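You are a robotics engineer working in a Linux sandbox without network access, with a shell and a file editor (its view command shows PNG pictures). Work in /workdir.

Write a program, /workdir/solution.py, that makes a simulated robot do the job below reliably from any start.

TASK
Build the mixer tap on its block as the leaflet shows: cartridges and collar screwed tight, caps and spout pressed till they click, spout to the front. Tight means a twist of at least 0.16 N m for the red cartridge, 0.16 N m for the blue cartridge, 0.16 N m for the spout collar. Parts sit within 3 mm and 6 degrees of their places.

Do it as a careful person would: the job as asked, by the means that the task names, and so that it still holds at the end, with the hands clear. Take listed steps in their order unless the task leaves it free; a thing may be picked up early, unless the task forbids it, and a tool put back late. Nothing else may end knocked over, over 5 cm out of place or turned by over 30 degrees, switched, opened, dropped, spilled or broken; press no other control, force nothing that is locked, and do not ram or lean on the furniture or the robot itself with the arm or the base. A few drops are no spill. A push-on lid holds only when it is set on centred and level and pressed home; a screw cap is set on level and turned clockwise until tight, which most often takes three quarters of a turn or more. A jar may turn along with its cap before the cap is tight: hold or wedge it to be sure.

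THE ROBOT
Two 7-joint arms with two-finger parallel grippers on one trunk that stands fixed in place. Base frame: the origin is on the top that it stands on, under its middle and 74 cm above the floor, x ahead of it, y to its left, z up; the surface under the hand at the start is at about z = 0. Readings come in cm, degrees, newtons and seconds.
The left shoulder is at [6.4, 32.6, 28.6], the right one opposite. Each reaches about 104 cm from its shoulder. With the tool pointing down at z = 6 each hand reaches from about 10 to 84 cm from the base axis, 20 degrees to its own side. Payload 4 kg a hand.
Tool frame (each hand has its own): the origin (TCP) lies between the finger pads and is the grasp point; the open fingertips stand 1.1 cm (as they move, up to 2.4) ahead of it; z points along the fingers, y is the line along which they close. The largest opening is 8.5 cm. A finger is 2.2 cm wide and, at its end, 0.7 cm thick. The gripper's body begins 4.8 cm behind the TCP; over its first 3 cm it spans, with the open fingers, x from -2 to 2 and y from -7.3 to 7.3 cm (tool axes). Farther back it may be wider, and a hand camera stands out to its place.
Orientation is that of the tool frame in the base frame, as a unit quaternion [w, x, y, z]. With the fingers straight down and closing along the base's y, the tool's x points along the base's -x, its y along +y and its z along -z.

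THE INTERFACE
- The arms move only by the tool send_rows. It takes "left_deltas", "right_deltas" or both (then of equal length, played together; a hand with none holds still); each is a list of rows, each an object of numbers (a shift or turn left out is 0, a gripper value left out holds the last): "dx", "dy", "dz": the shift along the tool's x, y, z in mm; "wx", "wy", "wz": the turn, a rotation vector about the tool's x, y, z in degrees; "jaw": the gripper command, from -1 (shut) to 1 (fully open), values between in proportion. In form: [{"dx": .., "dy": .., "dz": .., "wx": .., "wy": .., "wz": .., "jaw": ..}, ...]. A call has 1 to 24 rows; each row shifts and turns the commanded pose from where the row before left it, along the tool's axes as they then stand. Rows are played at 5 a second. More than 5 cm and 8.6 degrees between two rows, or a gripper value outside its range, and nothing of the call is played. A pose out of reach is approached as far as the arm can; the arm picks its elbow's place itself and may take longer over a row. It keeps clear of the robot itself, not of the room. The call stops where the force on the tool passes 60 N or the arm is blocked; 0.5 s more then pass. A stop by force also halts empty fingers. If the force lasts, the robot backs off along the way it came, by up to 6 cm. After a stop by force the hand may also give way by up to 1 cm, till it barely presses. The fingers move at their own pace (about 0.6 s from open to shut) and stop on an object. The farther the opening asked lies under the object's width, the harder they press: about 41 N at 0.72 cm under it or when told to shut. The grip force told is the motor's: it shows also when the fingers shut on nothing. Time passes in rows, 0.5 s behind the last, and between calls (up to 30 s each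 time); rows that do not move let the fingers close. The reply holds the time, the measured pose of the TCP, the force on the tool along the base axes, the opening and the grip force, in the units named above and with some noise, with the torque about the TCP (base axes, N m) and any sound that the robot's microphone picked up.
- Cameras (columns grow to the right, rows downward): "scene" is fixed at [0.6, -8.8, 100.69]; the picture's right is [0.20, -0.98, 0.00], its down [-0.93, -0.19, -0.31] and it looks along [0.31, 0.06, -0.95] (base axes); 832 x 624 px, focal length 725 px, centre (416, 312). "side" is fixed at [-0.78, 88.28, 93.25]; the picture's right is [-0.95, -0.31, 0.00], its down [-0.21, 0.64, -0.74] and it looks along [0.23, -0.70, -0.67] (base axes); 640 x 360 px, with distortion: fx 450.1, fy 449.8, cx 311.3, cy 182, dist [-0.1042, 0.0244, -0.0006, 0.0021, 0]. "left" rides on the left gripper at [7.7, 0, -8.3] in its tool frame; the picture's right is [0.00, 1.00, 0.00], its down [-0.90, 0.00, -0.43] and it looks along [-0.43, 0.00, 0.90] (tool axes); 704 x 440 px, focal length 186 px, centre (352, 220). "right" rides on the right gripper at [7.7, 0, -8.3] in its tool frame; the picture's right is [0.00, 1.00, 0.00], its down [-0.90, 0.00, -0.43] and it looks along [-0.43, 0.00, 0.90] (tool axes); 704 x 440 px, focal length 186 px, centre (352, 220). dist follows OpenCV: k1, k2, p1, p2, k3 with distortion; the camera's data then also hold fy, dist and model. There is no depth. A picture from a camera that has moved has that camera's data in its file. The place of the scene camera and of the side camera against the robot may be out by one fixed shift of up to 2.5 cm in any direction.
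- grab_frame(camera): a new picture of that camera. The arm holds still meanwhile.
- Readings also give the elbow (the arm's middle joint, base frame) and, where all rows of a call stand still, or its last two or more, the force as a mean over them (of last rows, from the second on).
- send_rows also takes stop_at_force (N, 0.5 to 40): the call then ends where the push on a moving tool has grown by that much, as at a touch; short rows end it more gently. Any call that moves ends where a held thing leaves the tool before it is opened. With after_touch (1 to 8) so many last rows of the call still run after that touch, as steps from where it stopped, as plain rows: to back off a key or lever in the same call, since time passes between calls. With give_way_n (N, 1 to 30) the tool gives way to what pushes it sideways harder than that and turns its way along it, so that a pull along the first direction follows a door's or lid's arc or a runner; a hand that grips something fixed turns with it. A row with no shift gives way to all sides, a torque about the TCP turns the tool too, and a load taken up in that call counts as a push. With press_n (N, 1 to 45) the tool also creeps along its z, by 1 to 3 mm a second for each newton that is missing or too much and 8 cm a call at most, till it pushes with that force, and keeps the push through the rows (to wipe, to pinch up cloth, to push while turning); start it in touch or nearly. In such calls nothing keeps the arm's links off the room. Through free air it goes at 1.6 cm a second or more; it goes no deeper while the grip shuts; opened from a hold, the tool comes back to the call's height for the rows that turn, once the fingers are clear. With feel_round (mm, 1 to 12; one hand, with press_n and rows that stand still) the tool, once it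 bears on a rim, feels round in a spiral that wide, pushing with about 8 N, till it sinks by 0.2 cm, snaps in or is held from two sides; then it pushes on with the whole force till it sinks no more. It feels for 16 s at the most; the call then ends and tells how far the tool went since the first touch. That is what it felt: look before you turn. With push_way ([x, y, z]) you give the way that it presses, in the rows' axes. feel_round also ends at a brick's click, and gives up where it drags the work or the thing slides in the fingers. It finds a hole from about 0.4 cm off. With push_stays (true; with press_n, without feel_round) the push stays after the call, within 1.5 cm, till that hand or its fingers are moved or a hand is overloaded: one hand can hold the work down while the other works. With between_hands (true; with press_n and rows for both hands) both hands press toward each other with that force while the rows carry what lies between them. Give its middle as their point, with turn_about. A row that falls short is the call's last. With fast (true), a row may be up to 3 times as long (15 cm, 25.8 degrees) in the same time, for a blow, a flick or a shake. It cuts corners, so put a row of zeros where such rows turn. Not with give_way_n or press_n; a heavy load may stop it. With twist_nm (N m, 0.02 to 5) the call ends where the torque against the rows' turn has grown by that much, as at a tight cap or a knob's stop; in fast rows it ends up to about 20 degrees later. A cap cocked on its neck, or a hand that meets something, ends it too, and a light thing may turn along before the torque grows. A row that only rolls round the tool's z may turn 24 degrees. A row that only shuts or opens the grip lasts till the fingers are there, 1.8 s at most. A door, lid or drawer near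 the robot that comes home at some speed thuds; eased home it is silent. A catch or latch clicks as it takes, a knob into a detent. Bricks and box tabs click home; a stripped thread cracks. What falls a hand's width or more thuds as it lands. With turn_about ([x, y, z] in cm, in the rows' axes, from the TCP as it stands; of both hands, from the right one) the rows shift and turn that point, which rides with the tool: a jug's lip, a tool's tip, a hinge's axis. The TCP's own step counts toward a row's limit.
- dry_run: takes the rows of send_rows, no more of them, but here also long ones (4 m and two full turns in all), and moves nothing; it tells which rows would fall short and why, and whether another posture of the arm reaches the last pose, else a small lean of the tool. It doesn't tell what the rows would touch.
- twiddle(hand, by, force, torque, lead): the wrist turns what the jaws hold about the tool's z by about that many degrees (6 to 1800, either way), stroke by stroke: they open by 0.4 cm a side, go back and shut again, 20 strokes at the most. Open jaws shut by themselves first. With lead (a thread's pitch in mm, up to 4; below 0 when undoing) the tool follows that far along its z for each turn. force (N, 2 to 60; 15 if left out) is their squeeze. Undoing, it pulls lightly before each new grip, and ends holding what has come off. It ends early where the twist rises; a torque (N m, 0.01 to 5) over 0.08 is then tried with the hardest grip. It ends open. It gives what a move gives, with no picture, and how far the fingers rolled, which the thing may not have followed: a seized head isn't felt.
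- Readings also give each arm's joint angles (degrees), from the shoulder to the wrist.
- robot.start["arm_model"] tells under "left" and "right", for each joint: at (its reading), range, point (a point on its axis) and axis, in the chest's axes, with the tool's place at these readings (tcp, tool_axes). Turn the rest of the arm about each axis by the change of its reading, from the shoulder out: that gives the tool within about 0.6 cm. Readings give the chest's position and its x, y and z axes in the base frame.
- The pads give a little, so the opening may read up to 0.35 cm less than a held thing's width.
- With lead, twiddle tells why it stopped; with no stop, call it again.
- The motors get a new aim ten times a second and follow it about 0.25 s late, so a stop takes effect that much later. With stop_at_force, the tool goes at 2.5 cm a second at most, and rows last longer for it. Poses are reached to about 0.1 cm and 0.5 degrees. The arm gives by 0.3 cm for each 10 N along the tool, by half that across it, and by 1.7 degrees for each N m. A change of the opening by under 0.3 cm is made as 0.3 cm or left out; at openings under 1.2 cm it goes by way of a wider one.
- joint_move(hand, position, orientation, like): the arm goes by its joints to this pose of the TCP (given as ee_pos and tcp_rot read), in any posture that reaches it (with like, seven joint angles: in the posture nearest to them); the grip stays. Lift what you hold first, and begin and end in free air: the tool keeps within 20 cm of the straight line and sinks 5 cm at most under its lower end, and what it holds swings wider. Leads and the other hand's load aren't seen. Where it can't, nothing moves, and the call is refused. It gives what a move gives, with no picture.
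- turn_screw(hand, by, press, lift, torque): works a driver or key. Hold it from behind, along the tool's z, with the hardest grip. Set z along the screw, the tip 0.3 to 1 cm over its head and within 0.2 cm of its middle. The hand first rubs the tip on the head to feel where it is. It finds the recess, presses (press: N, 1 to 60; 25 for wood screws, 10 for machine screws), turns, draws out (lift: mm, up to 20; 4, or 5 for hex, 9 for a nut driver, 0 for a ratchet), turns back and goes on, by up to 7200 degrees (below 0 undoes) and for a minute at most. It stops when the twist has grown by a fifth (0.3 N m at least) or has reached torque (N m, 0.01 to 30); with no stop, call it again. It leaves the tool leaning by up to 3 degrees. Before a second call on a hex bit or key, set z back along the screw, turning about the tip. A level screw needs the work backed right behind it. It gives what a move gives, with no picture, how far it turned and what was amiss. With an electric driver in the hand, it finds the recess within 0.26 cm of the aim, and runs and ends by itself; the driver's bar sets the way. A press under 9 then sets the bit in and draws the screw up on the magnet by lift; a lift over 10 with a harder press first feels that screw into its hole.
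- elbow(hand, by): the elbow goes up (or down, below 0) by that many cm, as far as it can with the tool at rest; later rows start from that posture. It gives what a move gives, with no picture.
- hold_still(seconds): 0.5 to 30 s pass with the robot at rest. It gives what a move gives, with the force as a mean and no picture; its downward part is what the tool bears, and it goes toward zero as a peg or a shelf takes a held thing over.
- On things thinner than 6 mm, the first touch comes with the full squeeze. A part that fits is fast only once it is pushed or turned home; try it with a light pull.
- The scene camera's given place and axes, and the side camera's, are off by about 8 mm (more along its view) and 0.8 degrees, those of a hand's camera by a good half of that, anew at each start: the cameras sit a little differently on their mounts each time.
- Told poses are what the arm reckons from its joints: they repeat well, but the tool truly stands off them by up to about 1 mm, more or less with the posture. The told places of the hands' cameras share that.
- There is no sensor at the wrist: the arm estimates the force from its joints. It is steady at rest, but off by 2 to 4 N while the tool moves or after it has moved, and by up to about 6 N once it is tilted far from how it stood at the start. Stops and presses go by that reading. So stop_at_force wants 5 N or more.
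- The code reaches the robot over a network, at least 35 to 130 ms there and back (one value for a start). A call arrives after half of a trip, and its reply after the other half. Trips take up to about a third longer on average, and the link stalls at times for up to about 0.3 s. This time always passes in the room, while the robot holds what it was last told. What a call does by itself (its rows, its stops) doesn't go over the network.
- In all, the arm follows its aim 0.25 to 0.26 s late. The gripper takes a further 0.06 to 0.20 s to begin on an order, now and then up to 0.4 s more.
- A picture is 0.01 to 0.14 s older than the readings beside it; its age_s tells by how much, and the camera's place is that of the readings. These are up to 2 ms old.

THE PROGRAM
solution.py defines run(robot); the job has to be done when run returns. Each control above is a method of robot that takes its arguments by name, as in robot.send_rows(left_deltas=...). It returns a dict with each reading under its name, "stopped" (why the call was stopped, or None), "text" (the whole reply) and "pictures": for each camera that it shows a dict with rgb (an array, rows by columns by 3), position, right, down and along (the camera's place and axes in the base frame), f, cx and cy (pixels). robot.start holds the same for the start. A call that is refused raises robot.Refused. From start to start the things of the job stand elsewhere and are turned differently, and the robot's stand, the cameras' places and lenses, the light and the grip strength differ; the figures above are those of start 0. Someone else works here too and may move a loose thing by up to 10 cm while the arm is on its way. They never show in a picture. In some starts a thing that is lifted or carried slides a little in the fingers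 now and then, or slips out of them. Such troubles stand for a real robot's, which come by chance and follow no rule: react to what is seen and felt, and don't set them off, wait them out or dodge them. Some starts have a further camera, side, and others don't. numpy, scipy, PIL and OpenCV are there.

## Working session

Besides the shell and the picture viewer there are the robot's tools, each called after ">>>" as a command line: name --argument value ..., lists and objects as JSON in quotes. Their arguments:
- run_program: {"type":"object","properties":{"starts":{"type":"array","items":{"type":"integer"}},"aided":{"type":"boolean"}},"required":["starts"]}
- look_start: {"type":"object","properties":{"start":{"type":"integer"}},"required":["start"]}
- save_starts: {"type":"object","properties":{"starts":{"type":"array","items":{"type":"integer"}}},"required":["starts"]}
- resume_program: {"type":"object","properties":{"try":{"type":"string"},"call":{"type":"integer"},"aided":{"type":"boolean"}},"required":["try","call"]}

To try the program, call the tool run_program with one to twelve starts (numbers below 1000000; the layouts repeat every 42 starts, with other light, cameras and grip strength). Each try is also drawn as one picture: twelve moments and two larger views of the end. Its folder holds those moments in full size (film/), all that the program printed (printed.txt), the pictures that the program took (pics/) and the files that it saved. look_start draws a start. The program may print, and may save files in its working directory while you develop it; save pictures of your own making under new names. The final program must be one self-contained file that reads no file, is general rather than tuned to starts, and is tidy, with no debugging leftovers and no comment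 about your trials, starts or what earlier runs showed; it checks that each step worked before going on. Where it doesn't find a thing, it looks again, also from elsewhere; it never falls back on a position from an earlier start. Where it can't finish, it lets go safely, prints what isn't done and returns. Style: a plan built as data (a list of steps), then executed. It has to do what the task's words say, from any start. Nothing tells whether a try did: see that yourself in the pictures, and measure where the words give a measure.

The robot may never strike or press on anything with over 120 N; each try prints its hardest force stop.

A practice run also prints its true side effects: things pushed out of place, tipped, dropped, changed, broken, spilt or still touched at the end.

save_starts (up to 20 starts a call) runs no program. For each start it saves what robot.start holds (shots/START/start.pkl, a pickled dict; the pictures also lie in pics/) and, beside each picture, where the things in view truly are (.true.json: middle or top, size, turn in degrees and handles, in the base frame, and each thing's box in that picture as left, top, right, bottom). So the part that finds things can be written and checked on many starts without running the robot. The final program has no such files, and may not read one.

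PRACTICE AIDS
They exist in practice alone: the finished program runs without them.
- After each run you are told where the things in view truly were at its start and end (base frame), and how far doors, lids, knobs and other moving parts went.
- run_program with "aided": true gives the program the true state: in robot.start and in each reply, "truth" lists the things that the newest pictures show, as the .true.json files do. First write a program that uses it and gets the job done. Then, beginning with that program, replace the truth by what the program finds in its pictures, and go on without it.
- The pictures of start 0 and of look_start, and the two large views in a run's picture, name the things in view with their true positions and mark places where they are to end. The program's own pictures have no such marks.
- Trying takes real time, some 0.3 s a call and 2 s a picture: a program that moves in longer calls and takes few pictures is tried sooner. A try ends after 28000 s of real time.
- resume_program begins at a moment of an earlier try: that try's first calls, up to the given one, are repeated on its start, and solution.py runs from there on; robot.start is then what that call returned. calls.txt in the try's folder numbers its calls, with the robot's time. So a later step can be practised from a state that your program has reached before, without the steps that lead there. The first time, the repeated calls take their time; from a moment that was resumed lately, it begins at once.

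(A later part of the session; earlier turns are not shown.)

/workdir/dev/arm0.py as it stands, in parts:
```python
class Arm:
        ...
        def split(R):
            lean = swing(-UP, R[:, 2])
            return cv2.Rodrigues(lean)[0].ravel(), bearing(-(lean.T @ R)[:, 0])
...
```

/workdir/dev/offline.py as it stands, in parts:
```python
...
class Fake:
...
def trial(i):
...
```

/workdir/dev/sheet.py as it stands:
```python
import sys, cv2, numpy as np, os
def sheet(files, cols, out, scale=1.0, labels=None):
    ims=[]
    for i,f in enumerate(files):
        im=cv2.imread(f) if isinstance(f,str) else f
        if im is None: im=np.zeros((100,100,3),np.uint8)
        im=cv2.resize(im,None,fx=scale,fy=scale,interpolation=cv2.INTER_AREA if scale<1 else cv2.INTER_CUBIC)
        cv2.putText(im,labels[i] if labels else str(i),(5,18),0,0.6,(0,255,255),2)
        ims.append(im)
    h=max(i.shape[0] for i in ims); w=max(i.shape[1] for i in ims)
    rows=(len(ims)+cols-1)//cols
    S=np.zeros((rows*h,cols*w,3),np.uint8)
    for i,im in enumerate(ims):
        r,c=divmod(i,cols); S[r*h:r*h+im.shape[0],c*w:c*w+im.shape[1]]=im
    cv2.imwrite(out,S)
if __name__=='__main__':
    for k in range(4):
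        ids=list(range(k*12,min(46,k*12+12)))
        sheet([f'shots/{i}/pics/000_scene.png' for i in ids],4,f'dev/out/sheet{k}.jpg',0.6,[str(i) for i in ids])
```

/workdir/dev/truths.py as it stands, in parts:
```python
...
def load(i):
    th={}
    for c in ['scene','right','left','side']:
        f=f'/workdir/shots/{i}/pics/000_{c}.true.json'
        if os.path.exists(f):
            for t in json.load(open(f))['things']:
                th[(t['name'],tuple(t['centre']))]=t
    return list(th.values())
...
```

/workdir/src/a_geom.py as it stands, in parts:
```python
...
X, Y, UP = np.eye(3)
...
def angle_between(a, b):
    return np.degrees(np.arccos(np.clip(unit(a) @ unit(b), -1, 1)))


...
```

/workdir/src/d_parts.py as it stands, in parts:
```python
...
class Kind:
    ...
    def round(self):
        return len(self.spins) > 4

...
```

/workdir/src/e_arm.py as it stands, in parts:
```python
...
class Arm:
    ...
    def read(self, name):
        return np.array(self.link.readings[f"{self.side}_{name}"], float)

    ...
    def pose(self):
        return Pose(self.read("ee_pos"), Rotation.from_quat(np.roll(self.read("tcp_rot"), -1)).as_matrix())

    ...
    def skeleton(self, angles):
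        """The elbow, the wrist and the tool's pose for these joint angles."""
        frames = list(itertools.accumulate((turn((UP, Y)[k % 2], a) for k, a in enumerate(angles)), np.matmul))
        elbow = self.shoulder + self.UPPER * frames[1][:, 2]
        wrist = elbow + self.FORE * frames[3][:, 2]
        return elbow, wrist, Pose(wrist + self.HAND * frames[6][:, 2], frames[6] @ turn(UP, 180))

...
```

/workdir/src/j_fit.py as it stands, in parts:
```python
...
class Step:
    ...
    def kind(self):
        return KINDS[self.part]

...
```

```bash
cd /workdir && cat src/k_plan.py src/d_parts.py; cat dev/s.sh dev/f.sh dev/mk.sh dev/keep.sh; ls runs data | head -40
```

```text
# ----------------------------------------------------------------------------------------------
# The plan
# ----------------------------------------------------------------------------------------------

SQUARE, FRONT, LEANING = (0, 90, 180, 270), (-90,), (0, 10, -10, 20, -20)
PLAN = [
    Step("inlet filter", "red", drop_in, 7.2, 4.0, 4.0, pitches=LEANING),
    Step("inlet filter", "blue", drop_in, 7.2, 4.0, 4.0, pitches=LEANING),
    Step("valve seal", "red", drop_in, 7.2, 5.2, 5.2, pitches=LEANING),
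    Step("valve seal", "blue", drop_in, 7.2, 5.2, 5.2, pitches=LEANING),
    Step("red cartridge", "red", screw_on, 7.2, 6.75, 6.35),
    Step("blue cartridge", "blue", screw_on, 7.2, 6.75, 6.35),
    Step("chrome shroud", "red", press_on, 12.2, 4.0, 4.0),
    Step("chrome shroud", "blue", press_on, 12.2, 4.0, 4.0),
    Step("cross handle", "red", press_on, 12.2, 9.6, 9.6, SQUARE),
    Step("cross handle", "blue", press_on, 12.2, 9.6, 9.6, SQUARE),
    Step("red index cap", "red", click_on, 12.2, 11.6, 11.4),
    Step("blue index cap", "blue", click_on, 12.2, 11.6, 11.4),
    Step("spout seal", "spout", drop_in, 6.6, 4.0, 4.0, pitches=LEANING),
    Step("spout bush", "spout", press_on, 6.6, 6.25, 5.0),
    Step("spout collar", "spout", screw_on, 6.6, 5.85, 5.4),
    Step("spout", "spout", click_on, 7.3, 5.15, 4.0, FRONT, (0, 8, -8, 15, -15)),
]


def free_hands(bench):
    """After a mishap: sets down what is still held, and looks for what has fallen. Returns the arm and the place
    of a fall after which the part does not show."""
    for arm in bench.working:
        part, place = arm.load, arm.pose.p
        if part and arm.gripping:
            arm.rise(max(13.5 - foot(arm), 1) if part.kind is not SPOUT else max(9 - foot(arm), 1))
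            set_down(bench, arm, bench.working)
        elif part or arm.opening > NARROW + 0.3:
            arm.load = None
            if part:
                bench.parts.remove(part)
                arm.jaws(part.kind.width + 0.8)
            arm.rise(np.clip(CEILING - place[2], 1, 9))
            arm.jaws(NARROW)
            if part and not turns_up(bench, part.kind, place):
                return arm, place
    return None, None


def attempt(bench, step):
    """A part that has fallen over its socket may have landed on it."""
    arm, place = free_hands(bench)
    landed = arm and around(place, 4)(bench.block(SOCKETS[step.socket]))
    if landed and step.fit is drop_in and lies_in_bore(bench, arm, step):
        bench.parts.append(Part(step.kind, step.place(arm, 0, step.home), fitted=True))
    else:
        step.fit(bench, landed and step.fit is not drop_in and retake(bench, arm, step) or fetch(bench, step), step)


def persist(what, action, *arguments):
    for tries_left in reversed(range(6)):
        try:
            return action(*arguments)
        except Trouble as trouble:
            if isinstance(trouble, Lost) or not tries_left:
                raise
            print(f"{what}: {trouble}; trying again")


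def run(robot):
    bench, to_do = Bench(robot), list(PLAN)
    try:
        bench.find_station()
        for arm in sorted(bench.arms, key=lambda arm: middle_of(bench.mats).inverse()(arm.shoulder)[0]):
            persist("getting ready", bench.make_ready, arm)
        for arm in bench.working:
            persist("viewing the block", bench.gauge, arm)
        persist("viewing the mats", survey, bench)
        while to_do:
            persist(to_do[0], attempt, bench, to_do[0])
            to_do.pop(0)
        print("The tap is built.")
    except Trouble as trouble:
        print(f"Stopped: {trouble}. Not done:", "; ".join(map(str, to_do)))
        with suppress(Trouble):
            free_hands(bench)
    for arm in bench.working:
        with suppress(Trouble):
            bench.rest(arm)


# ----------------------------------------------------------------------------------------------
# The parts. Each shape stands on the origin of its frame.
# ----------------------------------------------------------------------------------------------

ANY = tuple(range(0, 360, 10))


@dataclass(eq=False)
class Kind:
    name: str
    count: int
    pieces: list
    paint: str            # the colour of its first piece
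    height: float
    width: float          # the opening with which the fingers hold it
    band: tuple           # the heights between which they hold it
    reversible: bool = False
    spins: tuple = ANY
    contrast: float = 1.0

    @property
    def round(self):
        return len(self.spins) > 4

    @property
    def squeeze(self):
        """By how much the opening asked lies under its width."""
        return 0.4 if "seal" in self.name else 0.8

    @property
    def headroom(self):
        """How far the fingers rise from their hold to be clear of it."""
        return max(3.5, self.height - self.band[0] + 1.8)

    @property
    def lean(self):
        """From how far off upright it falls back onto its foot."""
        return 0 if self.height > 2 else 30 if self.reversible and self.round else 10

    @property
    def radius(self):
        return max(norm(piece.frame(piece.high * UP)[:2]) + piece.radius * abs(piece.frame.axis[2]) for piece in self.pieces)


def spout_pieces(stem=11.0, bend=5.17, radius=0.92):
    arch = [[bend - bend * np.cos(a), 0, stem + bend * np.sin(a)] for a in np.linspace(0, np.pi, 11)]
    return [Tube(radius, 3.0, stem, 0, ""), Tube(radius, 0, 3.0, 0, ""), *(rod(a, b, radius) for a, b in zip(arch, arch[1:])),
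            Tube(radius, 9.55, stem, 0, "", offset(2 * bend)), Tube(1.08, 8.0, 9.55, 0, "low high", offset(2 * bend))]


def handle_pieces():
    ways = [heading(a) for a in range(0, 360, 90)]
    return [Tube(1.1, 0, 1.8, 0.4), *(rod(1.1 * way + 0.9 * UP, 2.25 * way + 0.9 * UP, 0.32, "", 0.6) for way in ways),
            *(rod(2.25 * way + 0.9 * UP, 2.72 * way + 0.9 * UP, 0.49, "low high", 0.4) for way in ways)]


CARTRIDGE = [Tube(1.23, 2.33, 2.86), Tube(0.93, 0, 0.95), Tube(1.51, 0.95, 2.33), Tube(0.36, 2.86, 5.87)]
SHROUD = [Tube(1.8, 5.15, 5.42, 0, "high"), Tube(0.46, 5.58, 5.6, 0, "high"), Tube(2.03, 0.3, 5.15, 0, "", shows=0.45),
          Tube(2.2, 0, 0.3, 1.8, "low", shows=0.55)]
CAP = [Tube(1.03, 0.6, 1.02, 0, "high"), Tube(1.02, 0, 0.6, 0.4, "low")]
COLLAR = [Tube(2.1, 1.4, 1.9, 1.0, "high"), Tube(2.1, 0, 1.4, 1.65, "low", shows=0.5)]
KINDS = {kind.name: kind for kind in (
    Kind("inlet filter", 2, [Tube(0.94, 0.07, 1.13)], "light", 1.2, 1.9, (0.45, 1.2), True, contrast=0.85),
    Kind("valve seal", 2, [Tube(0.94, 0, 0.99, 0.38)], "black", 1.0, 1.9, (0.35, 1.0), True),
    Kind("red cartridge", 1, CARTRIDGE, "red", 5.9, 3.05, (1.1, 2.3)),
    Kind("blue cartridge", 1, CARTRIDGE, "blue", 5.9, 3.05, (1.1, 2.3)),
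    Kind("chrome shroud", 2, SHROUD, "grey", 5.6, 4.1, (2.6, 5.1), contrast=0.75),
    Kind("cross handle", 2, handle_pieces(), "grey", 1.8, 3.35, (0.25, 1.4), True, (45, 135, 225, 315), 0.72),
    Kind("red index cap", 1, CAP, "red", 1.3, 2.1, (0.3, 1.1)),
    Kind("blue index cap", 1, CAP, "blue", 1.3, 2.1, (0.3, 1.1)),
    Kind("spout seal", 1, [Tube(1.2, 0, 0.99, 0.54)], "orange", 1.0, 2.4, (0.35, 1.0), True),
    Kind("spout bush", 1, [Tube(1.21, 0, 1.59, 0.9)], "light", 1.6, 2.4, (0.7, 1.6), True),
    Kind("spout collar", 1, COLLAR, "grey", 1.9, 4.1, (0.8, 1.9)),
)}
SPOUT = KINDS["spout"] = Kind("spout", 1, spout_pieces(), "grey", 17.1, 1.85, (10.7, 13.0), False, (0, 180))
HOLDER, HOLDER_PLACE = Tube(1.35, 0.0, 3.0, 0.95), (11.5, -6.0, MAT.high)
CUPS = [Tube(1.4, 0.0, 0.9, 1.02, frame=offset(-3.5, y, MAT.high)) for y in (-5.5, 5.5)]


@dataclass(eq=False)
class Part:
    kind: Kind
    pose: Pose
    merit: float = 0.0
    held: bool = False
    fitted: bool = False

    @property
    def pieces(self):
        return placed(self.kind.pieces, self.pose)

    @property
    def middle(self):
        return self.pose(self.kind.height / 2 * UP)

    @property
    def tilt(self):
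        return angle_between(self.pose.axis, UP)
# summary of a run's log: lines without a call number, plus stops and sounds
cd /workdir; for r in "$@"; do echo "== $r"; grep -v "^[0-9]* pic" runs/$r/log.txt | grep "^[^0-9]\|heard\|REFUSED" | cut -c1-${W:-260}; done
# f.sh run from to from2 n
sed -n "/$2/,/$3/p" /workdir/runs/$1/log.txt | sed -n "/$4/,\$p" | grep -v " pic " | sed 's/ (right hand)//;s/ (left hand)//;s/the force on the tool changed.*got/TOUCH/;s/send_ //;s/, .push_way.: \[[^]]*\]//;s/stopped in row//;s/ Tz [-0-9.]*//;s/ t [0-9.]*//;s/stop_at_force/saf/;s/ q \[.*\]//;s/(the readings.*stop)//' | cut -c1-${W:-170} | head -$5; echo
cd /workdir; cat src/*.py dev/logger.py "$@" > solution.py; python3 -c "import ast;ast.parse(open('solution.py').read())"
cd /workdir; for r in "$@"; do mkdir -p data/$r; cp -l runs/$r/pics/*t.png runs/$r/pics/*scene.png data/$r/ 2>/dev/null; done; du -sh data
data:
023_start0
023_start1
023_start14
023_start28
023_start5
023_start6
024_start3
024_start40
025_start1
025_start35
025_start45
025_start6
025_start7
025_start9

runs:
004_start0
005_start0
005_start1
005_start11
005_start5
006_start0
006_start3
006_start35
006_start9
007_start0
008_start0
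009_start0
010_start0
011_start0
011_start3
011_start35
011_start5
012_start1
012_start11
012_start14
012_start19
012_start28
012_start35
```

```bash
cd /workdir && cat dev/logger.py | head -70; for s in 1 7 6; do W=330 sh dev/s.sh 025_start$s | head -24; done
```

```text
import time, json, pickle, os
np.set_printoptions(precision=2,suppress=True,linewidth=200)
_log=open('log.txt','w')
def log(*a): print(*a,file=_log,flush=True)
_call=Link.call; _n=[0]; VIEWS=[]; TAG=['']; LINK=[None]
def _logged(s,control,**k):
    LINK[0]=s; t=time.time()
    try: r=_call(s,control,**k)
    except Trouble as e:
        _n[0]+=1; log(_n[0],'REFUSED',str(e)[:300]); raise
    _n[0]+=1
    h=k.get('hand') or k.get('camera') or ('left' if 'left_deltas' in k else 'right')
    if control=='grab_frame':
        p=r['pictures'][h]; d={a:v for a,v in p.items() if a!='rgb'}; d['cam']=h; d['tag']=TAG[0]; d['n']=_n[0]; d['truth']=r.get('truth')
        d['file']=sorted((f for f in os.listdir('pics') if f.endswith(h+'.png')),key=lambda f:int(f.split('_')[0]))[-1]
        if h in('left','right'):
            L=s.readings; d['tool']=(np.array(L[h+'_ee_pos']),Rotation.from_quat(np.roll(L[h+'_tcp_rot'],-1)).as_matrix()); d['opening']=L[h+'_opening']
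        VIEWS.append(d); pickle.dump(VIEWS,open('views.pkl','wb')); log(_n[0],'pic',TAG[0],d['file'])
    elif control=='dry_run': log(_n[0],'dry',r['text'][:200].replace('\n',' | '))
    else:
        extra=[l for l in r['text'].split('\n') if not l.startswith(('t:','left_','right_','chest','stops so far','hardest press','stopped')) and 'allow a turn' not in l]
        o={a:v for a,v in k.items() if a not in('hand','left_deltas','right_deltas','position','orientation','like')}
        log(_n[0],h[0],control[:5],o or '','t',r['t'],r[h+'_ee_pos'],'F',r[h+'_contact_force'],'Tz',r[h+'_torque'][2],'o',r[h+'_opening'],round(r[h+'_grasp_force']),*(['q',np.round(r[h+'_joint angles']).astype(int)] if control=='joint_move' else []),(r['stopped'] or '').replace('; the commanded pose is now the measured one',''),*extra)
    return r
Link.call=_logged
def base_calls(n): _n[0]=n
== 025_start1
stock 67 7s fil1.4 sea1.2 shr2.0 han1.4 fil1.3 sea1.4 shr1.8 han*1.3 OFF(e0.36 tilt 0/13) sea*1.9 bus*1.2 OFF(e0.23 tilt 81/90) car2.3 cap2.1 car2.1 cap1.7 col1.4 blots 1
SURVEYED spout [ 48.24 -45.13   1.  ] 1.7 -180 11s
STEP inlet filter red t 130.6 cpu 15
stock 75 1s fil1.4 blots 1
take inlet filter left [18.78  8.72  0.53] tilt 0 tool 0 hold [0.   0.   2.89] cost 0.2 | true [18.7, 8.7, 0.6] tilt 0 yaw -77.0 z [0.0, 1.2]
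  sighted [-0.01  0.04] 0.5
  true in hand (array([-0.01, -0.01, -0.08]), 0)
  in hand [-0.13 -0.    0.  ] agree 0.36
  lined up; spins 36
  in bore True 0.44
  FITTED inlet filter [37.3, -9.7, 4.6] tilt 0 yaw -66.0 z [4.0, 5.2] socket [37.3  -9.61]
STEP inlet filter blue t 188.4 cpu 17
stock 109 1s fil1.3 blots 1
take inlet filter left [ 22.86 -29.58   0.53] tilt 0 tool 0 hold [ 0.35 -0.    2.89] cost 0.5 | true [22.8, -29.6, 0.6] tilt 0 yaw 61.0 z [0.0, 1.2]
  sighted [-0.04  0.04] 0.49
  true in hand (array([ 0.03,  0.03, -0.12]), 0)
  in hand [ 0.03 -0.   -0.  ] agree 0.34
  lined up; spins 36
  in bore True 0.47
  FITTED inlet filter [19.3, -9.9, 4.6] tilt 2 yaw 65.0 z [4.0, 5.3] socket [19.31 -9.91]
STEP valve seal red t 253.3 cpu 19
stock 148 3s sea1.5 han*1.2 blots 1
take valve seal right [ 52.83 -34.96   0.5 ] tilt 0 tool 0 hold [0.   0.   2.79] cost 0.0 | true [52.8, -35.0, 0.5] tilt 0 yaw -143.0 z [0.0, 1.0]
== 025_start7
stock 73 43s fil1.2 sea1.7 shr*1.2 han1.4 fil1.2 OFF(e0.10 tilt 18/0) sea1.4 shr*1.3 han1.0 OFF(e0.18 tilt 11/0) sea*2.0 bus*1.2 car2.1 cap2.1 car2.1 cap1.6 col1.6 blots 4
SURVEYED spout [ 41.16 -43.22   1.  ] 1.58 180 47s
STEP inlet filter red t 147.1 cpu 51
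stock 80 1s fil1.4 cap1.6 blots 4
REARRANGE inlet filter
take inlet filter right [ 14.24 -41.2    0.53] tilt 0 tool 30 hold [-1.06  0.    2.68] cost 2.3 | true [14.2, -41.3, 0.6] tilt 0 yaw 87.0 z [0.0, 1.2]
  sighted [-0.02 -0.09] 0.75
SET DOWN inlet filter
stock 106 1s fil1.3 blots 4
take inlet filter left [27.14  6.47  0.53] tilt 0 tool 0 hold [0.   0.   2.89] cost 0.1 | true [27.1, 6.5, 0.6] tilt 0 yaw 86.0 z [0.0, 1.2]
  sighted [-0.76 -0.41] 0.06
TROUBLE in take : the inlet filter is not where it was seen
STEP inlet filter red t 278.4 cpu 58
stock 118 1s fil1.4 blots 4
LOOK AROUND [27.14  6.47  0.53]
stock 126 3s sea1.3 fil1.2 car2.3 blots 5
stock 136 1s fil1.4 blots 5
take inlet filter left [20.24  4.85  0.53] tilt 0 tool 0 hold [0.   0.   2.89] cost 0.2 | true [20.2, 4.8, 0.6] tilt 0 yaw 81.0 z [0.0, 1.2]
  sighted [-0.01  0.01] 0.44
  true in hand (array([ 0.02,  0.02, -0.06]), 0)
  in hand [ 0.02  0.   -0.  ] agree 0.25
  lined up; spins 36
  in bore True 0.38
== 025_start6
stock 71 22s fil*0.9 sea1.0 shr1.5 han1.3 fil1.1 OFF(e0.19 tilt 20/0) sea*0.9 shr1.6 han0.8 sea2.1 bus2.0 car2.5 cap1.6 car*1.5 cap1.4 col1.4 blots 0
SURVEYED spout [ 40.38 -34.54   1.  ] 2.1 180 26s
STEP inlet filter red t 138.8 cpu 30
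stock 77 1s fil1.4 blots 0
take inlet filter right [ 42.66 -24.57   1.53] tilt 0 tool 0 hold [0.   0.   2.89] cost 0.2 | true [42.7, -24.6, 1.6] tilt 0 yaw 25.0 z [1.0, 2.2]
  sighted [-0.    0.02] 0.61
  true in hand (array([ 0.04, -0.03, -0.14]), 0)
  in hand [-0.02 -0.    0.  ] agree 0.31
  lined up; spins 36
  in bore True 0.38
  FITTED inlet filter [36.4, -6.5, 4.6] tilt 0 yaw 51.0 z [4.0, 5.2] socket [36.4  -6.56]
STEP inlet filter blue t 210.0 cpu 33
stock 111 3s MISS(inlet filter t90) col1.4 blots 1
LOOK AROUND [43.69 40.75  0.82]
stock 119 3s MISS(inlet filter t90) shr1.4 MISS(cross handle t0) col2.0 blots 1
stock 124 3s han1.1 MISS(blue cartridge t90) MISS(blue index cap t0) blots 2
stock 130 6s sea*1.0 han1.1 blots 1
stock 139 3s sea1.0 cap1.8 blots 1
RESURVEY 1
stock 164 12s fil*0.8 sea1.2 shr1.2 han1.2 sea*1.1 shr1.5 MISS(cross handle t0) sea2.1 bus1.7 car1.9 cap1.9 car*1.6 cap1.4 MISS(spout collar t0) EXTRA(spout collar 1.1 [ 32. -55.   2.]) blots 17
stock 172 4s MISS(inlet filter t90) col0.8 blots 17
LOOK AROUND [43.76 40.64  0.85]
stock 180 8s MISS(inlet filter t90) shr1.2 han1.1 col2.0 blots 17
```

```bash
cd /workdir && for s in 1 7 6; do echo == $s; grep -v " pic " runs/025_start$s/log.txt | grep -B9 -A2 -m1 REFUSED | cut -c1-420; done; grep -c . runs/025_start1/calls.txt; grep -n -i -m2 -B1 "refus" runs/025_start1/calls.txt | cut -c1-600
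```

```text
== 1
734 l joint  t 1346.5 [39.95, 34.16, 13.79] F [0.7, 0.9, 0.7] Tz -0.04 o 1.48 0 q [-33  32   1 118 -41  60 -32] 
735 l send_  t 1347.9 [39.92, 34.19, 6.28] F [1.0, 3.5, 1.9] Tz -0.19 o 1.48 0 
736 l send_  t 1348.8 [39.92, 34.2, 6.28] F [1.2, 3.4, 1.8] Tz -0.22 o 3.69 0 
  sighted [-0.01  0.15] 0.39
738 l send_ {'stop_at_force': 7} t 1351.7 [39.94, 34.23, 2.8] F [-1.5, 4.0, 2.6] Tz 0.09 o 3.69 0 
739 l send_  t 1353.4 [39.94, 34.23, 2.8] F [-1.4, 4.0, 2.8] Tz 0.08 o 2.32 30 
740 l send_  t 1355.0 [39.9, 34.22, 7.3] F [-0.7, 1.6, 0.4] Tz 0.03 o 2.32 30 
SET DOWN spout bush
741 l send_  t 1356.0 [39.92, 34.27, 12.57] F [0.2, 3.0, 1.0] Tz -0.12 o 2.32 30 
742 REFUSED joint_move was refused: it found no way there; nothing moved
TROUBLE in set_down : joint_move was refused: it found no way there; nothing moved
STEP spout bush spout t 1356.0 cpu 79
== 7
753 l joint  t 1537.0 [32.11, 35.43, 12.34] F [-3.5, 2.7, 0.3] Tz 0.14 o 1.48 0 q [-41  30   1 127 -37  57 -21] 
754 l send_  t 1538.3 [32.08, 35.39, 6.33] F [-2.4, 3.1, 0.3] Tz 0.05 o 1.48 0 
755 l send_  t 1539.5 [32.07, 35.38, 6.3] F [-2.0, 3.2, -0.1] Tz 0.04 o 3.66 0 
  sighted [-0.02  0.13] 0.44
757 l send_ {'stop_at_force': 7} t 1542.5 [32.13, 35.49, 2.77] F [-2.8, 3.4, 0.3] Tz 0.31 o 3.66 0 
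758 l send_  t 1544.2 [32.13, 35.49, 2.77] F [-2.6, 3.4, 0.4] Tz 0.29 o 2.33 20 
759 l send_  t 1545.9 [32.04, 35.46, 7.35] F [-2.0, 2.9, -0.4] Tz 0.05 o 2.33 20 
SET DOWN spout bush
760 l send_  t 1547.0 [32.05, 35.44, 12.59] F [-2.0, 2.9, 1.4] Tz -0.07 o 2.33 21 
761 REFUSED joint_move was refused: it found no way there; nothing moved
TROUBLE in set_down : joint_move was refused: it found no way there; nothing moved
STEP spout bush spout t 1547.0 cpu 152
== 6
548 r joint  t 1205.3 [25.53, 10.17, 24.59] F [-0.1, 0.5, -0.2] Tz 0.04 o 1.44 0 q [ 89  25  -3 101  47  64  64] 
549 r send_  t 1207.5 [25.58, 10.12, 9.54] F [-0.7, 1.6, 0.1] Tz 0.02 o 1.44 0 
550 r send_  t 1208.7 [25.53, 10.14, 9.57] F [-0.5, 0.5, -2.2] Tz 0.05 o 4.37 0 
  sighted [0.06 0.03] 0.57
552 r send_ {'stop_at_force': 7} t 1213.3 [25.62, 10.13, 2.97] F [-1.9, 2.3, -1.9] Tz 0.11 o 4.37 0 
553 r send_  t 1214.9 [25.61, 10.12, 2.97] F [-1.9, 2.2, -1.9] Tz 0.11 o 3.0 39 
554 r send_  t 1216.9 [25.68, 10.05, 9.62] F [-0.4, 0.7, -5.5] Tz -0.11 o 3.0 39 
SET DOWN blue cartridge
555 r send_  t 1217.8 [25.63, 10.07, 13.08] F [-0.6, 2.1, -3.9] Tz -0.17 o 3.0 39 
556 REFUSED joint_move was refused: it found no way there; nothing moved
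TROUBLE in set_down : joint_move was refused: it found no way there; nothing moved
STEP blue cartridge blue t 1217.8 cpu 199
748
```

```bash
cd /workdir && cat dev/spy.py | cut -c1-260; cat dev/offline.py | cut -c1-220
```

```text
# ---- development only: logs against the truth ----
def _truth(): return next((v['truth'] for v in reversed(VIEWS) if v['truth']),None) or []
def _tnear(name,p,r=2.5):
    for v in reversed(VIEWS[-8:]):
        c=[t for t in v['truth'] or [] if (t['name']==name or name=='spout' and 'swan' in t['name']) and norm((np.array(t['centre'])-p)[:2])<r]
        if c: return min(c,key=lambda t:norm(np.array(t['centre'])-p))
def _ts(t): return t and f"{t['centre']} tilt {t['tilt']} yaw {t['yaw']} z {t['foot_top_z']}"
def _wrap(name,before=None,after=None):
    f=globals()[name]
    def g(*a,**k):
        old=TAG[0]; x=before and before(*a,**k); t=time.process_time()
        try: r=f(*a,**k)
        except Trouble as e:
            if not hasattr(e,'logged'): log('TROUBLE in',name,':',e); e.logged=1
            raise
        finally: TAG[0]=old
        if after: after(r,x,time.process_time()-t,*a,**k)
        return r
    globals()[name]=g
def _tag(s): TAG[0]=s
def _stock(r,x,dt,bench,views,region,*a):
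    T={}
    for v in VIEWS[-len(views):]:
        for t in v['truth'] or []:
            if t['name'] in KINDS: T[t['name'],tuple(np.round(np.array(t['centre'])/2))]=t
    P=[p for p in bench.loose if region(p.middle) and p.kind is not SPOUT]; out=[]
    for t in T.values():
        c=[p for p in P if p.kind.name==t['name'] and norm(p.middle-t['centre'])<1.2]
        if c:
            p=c[0]; P.remove(p); e=norm(p.middle-t['centre']); tt=min(t['tilt'],180-t['tilt']) if p.kind.reversible else t['tilt']
            out.append(f"{t['name'].split()[-1][:3]}{'*'*(t['tilt']>3)}{p.merit:.1f}"+(f" OFF(e{e:.2f} tilt {p.tilt:.0f}/{tt})" if e>.22 or abs(p.tilt-tt)>6 else ''))
        elif region(np.array(t['centre'])) and not any(q.fitted and q.kind.name==t['name'] and norm(q.middle-t['centre'])<2 for q in bench.parts): out.append(f"MISS({t['name']} t{t['tilt']})")
    log('stock',VIEWS[-1]['n'],f'{dt:.0f}s',*out,*[f'EXTRA({p.kind.name} {p.merit:.1f} {p.middle.round(0)})' for p in P if T],'blots',len(bench.blots))
    pickle.dump(dict(mats=[(m.p,m.R) for m in bench.mats],block=(bench.block.p,bench.block.R),mounts={a.side:(a.mount.p,a.mount.R) for a in bench.working},spout=[(p.pose.p,p.pose.R) for p in bench.parts if p.kind is SPOUT][0]),open('info.pkl','wb'))
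_wrap('take_stock',None,_stock)
_wrap('survey',lambda b,*a:_tag('survey'),lambda r,x,dt,b,*a:log('SURVEYED spout',b.parts[0].pose.p,round(b.parts[0].merit,2),round(bearing(b.parts[0].pose.R[:,0])-bearing(b.mats[1].R[:,0])),f'{dt:.0f}s'))
_wrap('inspect',lambda b,p:_tag(f'inspect {p[0]:.1f} {p[1]:.1f}'))
_wrap('look_around',lambda b,p:(_tag(f'around {p[0]:.1f} {p[1]:.1f}'),log('LOOK AROUND',p)))
_wrap('view_mats',lambda b,a:(_tag('survey'),a and log('RESURVEY',a)))
_wrap('attempt',lambda b,s:log('STEP',s.part,s.socket,'t',LINK[0].readings['t'],'cpu',round(time.process_time())))
_wrap('take',lambda b,p,g:(_tag('take '+p.kind.name),log('take',p.kind.name,g.arm.side,p.middle,'tilt',round(p.tilt),'tool',round(angle_between(g.tool.axis,-UP)),'hold',g.hold.p,'cost',round(g.cost,1),'| true',_ts(_tnear(p.kind.name,p.middle)))))
_wrap('sighted',None,lambda r,x,dt,k,*a:log('  sighted',r[0][:2],round(r[1],2)))
_wrap('rearrange',lambda b,p,t:log('REARRANGE',p.kind.name))
_wrap('set_down',lambda b,a,t:log('SET DOWN',a.load.kind.name))
_wrap('line_up',lambda b,a,s:_tag('over '+s.part),lambda r,x,dt,b,a,s:log('  lined up; spins',len(r)))
def _hold0(a,v):
    t=_tnear(a.load.kind.name,(v.tool@a.hold)(a.load.kind.height/2*UP),7)
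    return a.hold,t and (v.tool.inverse()(t['centre'])-a.hold(a.load.kind.height/2*UP),t['tilt'])
_wrap('check_hold',lambda a,v:(_hold0(a,v),log('  true in hand',_hold0(a,v)[1]))[0],lambda r,x,dt,a,v:log('  in hand',a.hold.p-x[0].p,'agree',round(agreement(a.load.kind.pieces,v.tool@a.hold,[v]),2)))
_wrap('check_socket',lambda b,a,s,v:a.block.p,lambda r,x,dt,b,a,s,v:(norm(a.block.p-x)>.04 or not r) and log('  socket',r,(a.block.p-x)[:2],round(_last[0],2)))
_wrap('lower_to',None,lambda r,x,dt,a,*k:log('  lowered to',round(foot(a),2),'asked',round(k[0],2)))
_wrap('press_top',None,lambda r,x,dt,*a:log('  pressed top',r))
_wrap('pin_down',lambda b,p,v:_tag(f'pin {p.middle[0]:.1f} {p.middle[1]:.1f}'))
_wrap('locate_spout',lambda b:_tag('spout'),lambda r,x,dt,b:log('spout',r.pose.p,round(r.tilt,1),round(bearing(r.pose.R[:,0])-bearing(b.mats[1].R[:,0]),1),round(r.merit,2)))
_wrap('retake',lambda *a:log('RETAKE'))
_ag,_ps=agreement,paint_score; _last=[0]
def agreement(*a,**k): _last[0]=_ag(*a,**k); return _last[0]
def paint_score(*a,**k): _last[0]=_ps(*a,**k); return _last[0]
_wrap('lies_in_bore',lambda b,a,s:_tag('bore '+s.part+' '+s.socket),lambda r,x,dt,*a:log('  in bore',r,round(_last[0],2)))
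def _after_fit(r,x,dt,b,a,s):
    TAG[0]='after '+s.part; a.look(); log('  FITTED',s.part,_ts(_tnear(s.part,a.block(SOCKETS[s.socket]),7 if s.part=='spout' else 2.5)),'socket',a.block(SOCKETS[s.socket])[:2])
for _f in {s.fit.__name__ for s in PLAN}: _wrap(_f,lambda b,a,s:_tag('fit '+s.part),_after_fit)
for _s in PLAN: _s.fit=globals()[_s.fit.__name__]
for _f in ('fetch','locate','free_hands'): _wrap(_f)
_run=run
def run(robot):
    json.dump(robot.start.get('truth'),open('truth.json','w'))
    try: _run(robot)
    except BaseException:
        import traceback; log('CRASH',traceback.format_exc()); raise
    log('END t',LINK[0].readings['t'],'cpu',round(time.process_time()))
exec(open('/workdir/dev/base.py').read())
class Fake:
    class Refused(Exception): pass
    def __init__(s,i): s.start=pickle.load(open(f'/workdir/shots/{i}/start.pkl','rb')); s.r=dict(s.start,stopped=None,text='torque asked'); s.n=0
    def grab_frame(s,camera): return {'pictures':s.start['pictures'],'text':''}
    def joint_move(s,hand,position,orientation,like):
        s.r=dict(s.r); s.r[hand+'_ee_pos']=position; s.r[hand+'_tcp_rot']=orientation; s.r[hand+'_joint angles']=like; s.n+=1; return s.r
    def twiddle(s,**k): return s.r
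    def send_rows(s,**k):
        h='left' if 'left_deltas' in k else 'right'; arm=B.arms[h=='right']; P=arm.pose; s.r=dict(s.r); s.n+=1
        for r in k[h+'_deltas']:
            P=P@vec_pose([r.get(a,0)/(10 if a[0]=='d' else 1) for a in ('dx','dy','dz','wx','wy','wz')])
            if 'jaw' in r:
                o=(r['jaw']+1)*4.25; w=W[0]; g=w is not None and o<w; s.r[h+'_opening']=w if g else o; s.r[h+'_grasp_force']=25*g
                if not g and arm.load: W[0]=None
        q=arm.posture(P)
        if q is None and norm(P.p-arm.pose.p)>.01: NOTES.append(f'row unreachable {h} {P.p.round(0)}')
        s.r[h+'_ee_pos']=P.p; s.r[h+'_tcp_rot']=np.roll(Rotation.from_matrix(P.R).as_quat(),1)
        if q is not None and any('jaw' not in r for r in k[h+'_deltas']): s.r[h+'_joint angles']=q*arm.signs
        return s.r
W=[None]; NOTES=[]
def truth_for(i):
    T=[]
    for f in sorted(glob.glob(f'/workdir/shots/{i}/pics/*.true.json')):
        d=json.load(open(f)); d=d if isinstance(d,list) else d.get('things',d.get('truth'))
        T+=[t for t in d if not any(u['name']==t['name'] and u['centre']==t['centre'] for u in T)]
    return T
def sighted(*a): W[0]=a[0].width; return np.zeros(3),1
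check_hold=check_socket=lies_in_bore=lambda *a:True
_pt=press_top
def press_top(*a): _pt(*a); return True
def _press(s,*a,**k): s.link.clicks+=1
Arm.press=_press
def locate(b,kind):
    c=[p for p in b.loose if p.kind is kind]
    if not c: raise KeyError
    p=c[0]
    if kind is SPOUT: W[0]=kind.width
    n=len(ring_of_views(b,at_height(p.middle,2),6.5,16.5,near_sides(b,p.middle))) if kind is not SPOUT else len(ring_of_views(b,p.pose(9*UP),9,26,near_sides(b,p.pose.p)))
    if n<3: NOTES.append(f'{kind.name}: {n} views')
    return p
_re=rearrange
_sd=set_down
def set_down(b,a,t):
    p=a.load; o=p.middle; h=a.hold; _sd(b,a,t)
    if os.environ.get('V'): print('  moved',p.kind.name,a.side,o,'->',p.middle,'pitch',round(np.degrees(np.arctan2(h.axis[0],-h.axis[2]))))
_tr=Bench.travel
def _travel(s,a,g):
    try: _tr(s,a,g)
    except NoWay:
        if os.environ.get('V') and a.posture(g) is not None:
            S=s.solids(a)+s.crowd(); h=s.hand(a); o=[]
            for z in (12,19,26):
                q=[a.posture(Pose(at_height(P.p,max(z,P.p[2])),P.R)) for P in (a.aim,g)]
                if q[0] is None or q[1] is None: o.append([x is None for x in q]); continue
                G=gaps(sweep(a,*q,h),S); k,j=np.unravel_index(G.argmin(),G.shape); o.append((round(float(G.min()),1),int(k),S[k].frame.p.round(0).tolist(),f'{j}/{G.shape[1]}'))
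            print('  noway',a.side,a.aim.p.round(0),g.p.round(0),o)
        raise
Bench.travel=_travel
def rearrange(b,p,t): RE.append(p.kind.name.split()[-1][:3]+'*'*int(p.tilt>3)); return _re(b,p,t)
_h=hops_to
def hops_to(arm,goals,*a): return goals[:1]
def setup(i,quick=True):
    global B,RE; RE=[]; NOTES.clear(); t0=time.time(); T=truth_for(i); f=Fake(i); B=b=Bench(f); W[0]=None
    b.find_station()
    try:
        for a in sorted(b.arms,key=lambda arm: middle_of(b.mats).inverse()(arm.shoulder)[0]): b.make_ready(a)
    except Trouble as e: print(i,'READY',e); return
    for a in b.arms: a.look=lambda:None
    t=[t for t in T if t['name']=='mixer body'][0]; b.block=level(t['centre'],t['yaw'])
    for a in b.working: a.block=b.block
    n=[len(v) for v in view_mats(b,0)]
    if n!=[6,6]: NOTES.append(f'survey {n}')
    b.leaflet=leaflet(middle_of(b.mats)@offset(18),22)
    sp=b.mats[1]@Pose(np.array(HOLDER_PLACE),turn(UP,180)); b.parts=[Part(SPOUT,sp)]; b.extras=placed([HOLDER],sp)+[placed([c],m)[0] for c,m in zip(CUPS,b.mats)]; rng=np.random.default_rng(i)
    for t in T:
        if t['name'] in KINDS:
            k=KINDS[t['name']]; tl=t['tilt'] if 3<t['tilt']<170 else 0; R=turn(heading(rng.uniform(0,360)),tl)@turn(UP,t['yaw']); c=np.array(t['centre'])
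            for m in b.surfaces[:2]:
                L=m.frame.inverse()(c); d=np.abs(L[:2])-m.half; j=d.argmax()
                if c[2]-underside(k,R)<.3 and d[j]<k.radius: c=c+m.frame.R[:,j]*np.sign(L[j])*(k.radius-d[j])
            c=at_height(c,max(c[2],b.floor(c)+underside(k,R))); b.parts.append(Part(k,Pose(c-R[:,2]*k.height/2,R),2))
    return b,f
def trial(i):
    t0=time.time(); b,f=setup(i)
    for s in PLAN:
        try: s.fit(b,fetch(b,s),s)
        except KeyError: pass
        except Trouble as e:
            NOTES.append(f'FAIL {s.part}/{s.socket}: {str(e)[-22:]} {[p.middle.round(0) for p in b.parts if p.kind is s.kind and not p.fitted]}'); W[0]=None
            for a in b.arms:
                if a.load: b.parts.remove(a.load); a.load=None
                a.nudge(5*UP) if a in b.working else 0
    print(i,len(b.working),f'{time.time()-t0:.0f}s',f.n,' '.join(RE),*dict.fromkeys(NOTES),sep=' | ',flush=True)
if __name__=='__main__':
    for i in sys.argv[1:]: trial(int(i))
```

```bash
cd /workdir && ls runs/025_start1 | head; tail -14 runs/025_start1/calls.txt | cut -c1-420; echo; tail -12 runs/025_start6/calls.txt | cut -c1-420
```

```text
calls.txt
film
film.png
info.pkl
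log.txt
pics
printed.txt
solution.py
truth.json
views.pkl
735 1347.9 s send_rows
736 1348.8 s send_rows
737 1348.9 s grab_frame
738 1351.7 s send_rows
739 1353.4 s send_rows
740 1355.0 s send_rows
741 1356.0 s send_rows
742 1357.1 s send_rows
743 1358.0 s send_rows
744 1359.0 s send_rows
745 1360.0 s send_rows
746 1360.9 s send_rows
747 1361.9 s send_rows
748 1365.6 s joint_move

554 1216.9 s send_rows
555 1217.8 s send_rows
556 1218.9 s send_rows
557 1219.9 s send_rows
558 1220.9 s send_rows
559 1222.0 s send_rows
560 1223.0 s send_rows
561 1224.0 s send_rows
562 1225.3 s send_rows
563 1229.3 s joint_move
564 1233.2 s joint_move
565 1234.0 s send_rows
```

```bash
cd /workdir && cat dev/base.py | head -30 | cut -c1-200; cat > dev/t10.py <<'E'
exec(open('/workdir/dev/offline.py').read().split("if __name__")[0])
_jm=Fake.joint_move; ON=[0]
def jm(s,hand,position,orientation,like):
    a=B.arms[hand=='right']
    if ON[0]: 
        q0=a.angles; q1=np.array(like)*a.signs
        P=[a.skeleton(q)[2] for q in np.linspace(q0,q1,11)]
        print('   jm',hand,a.pose.p.round(0),np.round(position),(q0*a.signs).round(),np.round(like),'minz',round(min(p.p[2] for p in P),1),'tilt',round(angle_between(P[-1].axis,-UP)))
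    return _jm(s,hand,position,orientation,like)
Fake.joint_move=jm
_sd2=set_down
def set_down(b,a,t):
    print('set down',a.load.kind.name); ON[0]=1; _sd2(b,a,t); ON[0]=0
for i in sys.argv[1:]: trial(int(i))
E
(python3 dev/t10.py 1 7 > /tmp/a.txt 2>&1 &  python3 dev/t10.py 6 > /tmp/b.txt 2>&1; wait); cat /tmp/a.txt /tmp/b.txt | cut -c1-220 | head -50; grep -v " pic " runs/025_start6/log.txt | tail -8 | cut -c1-200
```

```text
import sys; sys.tracebacklimit=-4 and 12
import os, sys, json, pickle, time, glob
os.environ['OPENBLAS_NUM_THREADS']='1'
sys.path.insert(0,'/workdir/dev')
for _f in sorted(glob.glob('/workdir/src/*.py')):
    exec(compile(open(_f).read(),_f,'exec'))
from sheet import sheet
np.set_printoptions(precision=2,suppress=True,linewidth=200)
def load_views(run,pick=lambda d:True,mounts={}):
    out=[]
    for d in pickle.load(open(f'/workdir/runs/{run}/views.pkl','rb')):
        if not pick(d): continue
        d=dict(d); d['rgb']=cv2.imread(f"/workdir/data/{run}/{d['file']}")[...,::-1].copy()
        v=View(d,Pose(*d['tool']) if 'tool' in d else None,d.get('opening'),mounts.get(d['cam'])); v.meta={k:x for k,x in d.items() if k!='rgb'}; out.append(v)
    return out
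def draw(view,items,centre=None,half=60,zoom=4,gain=1.0,mask=True):
    im=np.clip(view.rgb[...,::-1].astype('f')*gain,0,255).astype(np.uint8)
    if mask: im[...,1][(view.free==0)&(cv2.dilate(view.free,np.ones((3,3)))>0)]=160
    c=np.round(view.project(centre)).astype(int) if centre is not None else np.array(im.shape[1::-1])//2
    hw=(half,half) if np.isscalar(half) else half
    o=c-hw
    M=np.float32([[zoom,0,-(o[0]-.5)*zoom-.5],[0,zoom,-(o[1]-.5)*zoom-.5]])
    im=cv2.warpAffine(im,M,(int(2*hw[0]*zoom),int(2*hw[1]*zoom)),flags=cv2.INTER_CUBIC)
    for k,(pieces,pose,*rest) in enumerate(items):
        _,uv,_,_=outline(pieces,pose,view,0.2,*rest)
        for p in uv@M[:,:2].T+M[:,2]:
            cv2.circle(im,(int(p[0]*8),int(p[1]*8)),7,[(0,255,0),(255,0,255),(0,255,255)][k%3],-1,cv2.LINE_AA,3)
    return im
def tru(run): return json.load(open(f'/workdir/runs/{run}/truth.json'))
from scipy.spatial import cKDTree
set down cross handle
   jm right [ 48. -27.  13.] [40.  5. 13.] [15. 34. -0. 96. 10. 60. 40.] [ 48.  38.  -0.  87.  -0.  55. 132.] minz 12.4 tilt 0
set down spout seal
   jm left [29. 10. 13.] [39.  5. 13.] [ 50.  17.   0. 126.  10.  34.  21.] [ 57.  24.   0. 126.  65.  28.  64.] minz 12.5 tilt 30
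set down spout bush
   jm left [40. 34. 13.] [32.  5. 13.] [-34.  32.   0. 121. -45.  56. -30.] [ 29.  53.   0.  80. -22.  93. 159.] minz 12.6 tilt 50
1 | 2 | 25s | 445 | han* sea* bus*
set down inlet filter
   jm right [ 15. -41.  19.] [ 33. -25.  18.] [-32.  10.  -0. 131.   5.  69.   6.] [  5.  22.  -0. 110. -11.  71. -22.] minz 18.3 tilt 25
   jm right [ 33. -25.  18.] [28.  7. 19.] [  5.  22.  -0. 110. -11.  71. -22.] [ 43.  35.  -0.  89. -28.  73. -51.] minz 18.3 tilt 30
set down chrome shroud
   jm left [20. 37. 14.] [28.  7. 14.] [-13.  12.   0. 137.   2.  51.   3.] [ 67.  16.   0. 131.  38.  30.  80.] minz 12.8 tilt 20
set down chrome shroud
   jm right [29.  7. 19.] [41.  7. 19.] [ 43.  48.  -0.  70. -26.  93. -37.] [  69.   58.   -0.   55.   37.  101. -133.] minz 14.5 tilt 50
set down chrome shroud
   jm right [ 29. -24.  19.] [28.  7. 19.] [-25.  12.  -0. 135. -41.  61. -34.] [ 41.  52.  -0.  67. -31. 101. 144.] minz 19.5 tilt 50
set down blue index cap
   jm right [ 19. -41.  25.] [ 36. -28.  24.] [-37.  -1.  -0. 123.  -2.  78.  -6.] [ 19.   9.  -0. 111.  10.  68.  44.] minz 24.2 tilt 12
   jm right [ 36. -28.  24.] [27.  7. 25.] [ 19.   9.  -0. 111.  10.  68.  44.] [75. 19. -0. 99. 23. 59. 94.] minz 24.2 tilt 20
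set down spout seal
   jm left [48. 32. 13.] [28.  7. 13.] [ 12.  20.   0. 136. 105.  15.  19.] [ 50.  20.   0. 121.   0.  39. 130.] minz 12.5 tilt 0
set down spout bush
   jm left [33. 35. 13.] [29.  6. 13.] [-36.  33.   0. 119. -29.  63. -21.] [ 38.  54.   0.  79. -13.  96. 167.] minz 12.6 tilt 50
7 | 2 | 42s | 536 | fil shr* shr* shr* cap sea* bus*
set down inlet filter
   jm left [43. 42. 13.] [27. 10. 13.] [-41.  37.   0. 108. -40.  63. -35.] [ 37.  26.   0. 114. -14.  57. 153.] minz 12.7 tilt 20
set down valve seal
   jm right [ 16. -15.  14.] [27.  9. 14.] [ 70.  13.  -0. 132.   7.  49.  63.] [ 36.  56.  -0.  80. -46.  89. 145.] minz 13.1 tilt 60
set down blue cartridge
   jm left [ 24. -23.  17.] [26. 10. 17.] [ 75.  65.   0.  27.   4. 108.  13.] [ 68.   7.   0. 134.  33.  36.  85.] minz 16.7 tilt 20
set down blue cartridge
   jm right [25. 10. 24.] [40. 10. 24.] [ 91.  25.  -0. 102.  46.  62.  63.] [  70.   60.   -0.   40.   39.  112. -126.] minz 23.6 tilt 50
set down chrome shroud
   jm right [ 33. -29.  25.] [25. 10. 25.] [ 26.   7.  -0. 113.  17.  72.  47.] [79. 21. -0. 94. 22. 62. 91.] minz 25.2 tilt 20
set down cross handle
   jm left [ 16. -26.  13.] [26. 10. 13.] [ 71.  45.   0.  77. -24.  57. -88.] [ 42.  28.   0. 111.  -9.  60. -17.] minz 12.2 tilt 20
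set down red index cap
   jm left [27. 37. 13.] [25. 10. 13.] [-12.  13.   0. 134.  -0.  43.  -1.] [ 60.  13.   0. 134.  18.  29. 105.] minz 12.4 tilt 10
set down blue index cap
   jm left [ 18. -34.  17.] [26. 10. 17.] [ 72.  54.   0.  49. -20.  73. -98.] [ 42.  23.   0. 109.  -8.  67. -18.] minz 17.2 tilt 20
6 | 2 | 50s | 556 | fil* sea* car* car* shr han cap cap | cross handle: 1 views | blue index cap: 1 views
SET DOWN blue cartridge
568 REFUSED joint_move was refused: it found no way there; nothing moved
TROUBLE in set_down : joint_move was refused: it found no way there; nothing moved
569 r send_  t 1225.3 [25.64, 10.09, 25.63] F [-2.3, 0.6, -2.5] Tz -0.12 o 3.0 39 
570 r joint  t 1229.3 [43.95, -32.24, 24.52] F [-1.1, 0.2, -2.6] Tz 0.1 o 3.0 39 q [ 16  15  -2 106  24  64  33] 
571 r joint  t 1233.2 [24.35, -59.22, 25.6] F [-0.5, 1.4, -1.8] Tz 0.2 o 3.0 39 q [-50   5   6 111   0  64   1] 
572 r send_  t 1234.0 [24.35, -59.21, 24.0] F [-2.0, 2.3, -0.9] Tz 0.35 o 3.0 39 
END t 1234.0 cpu 199
```

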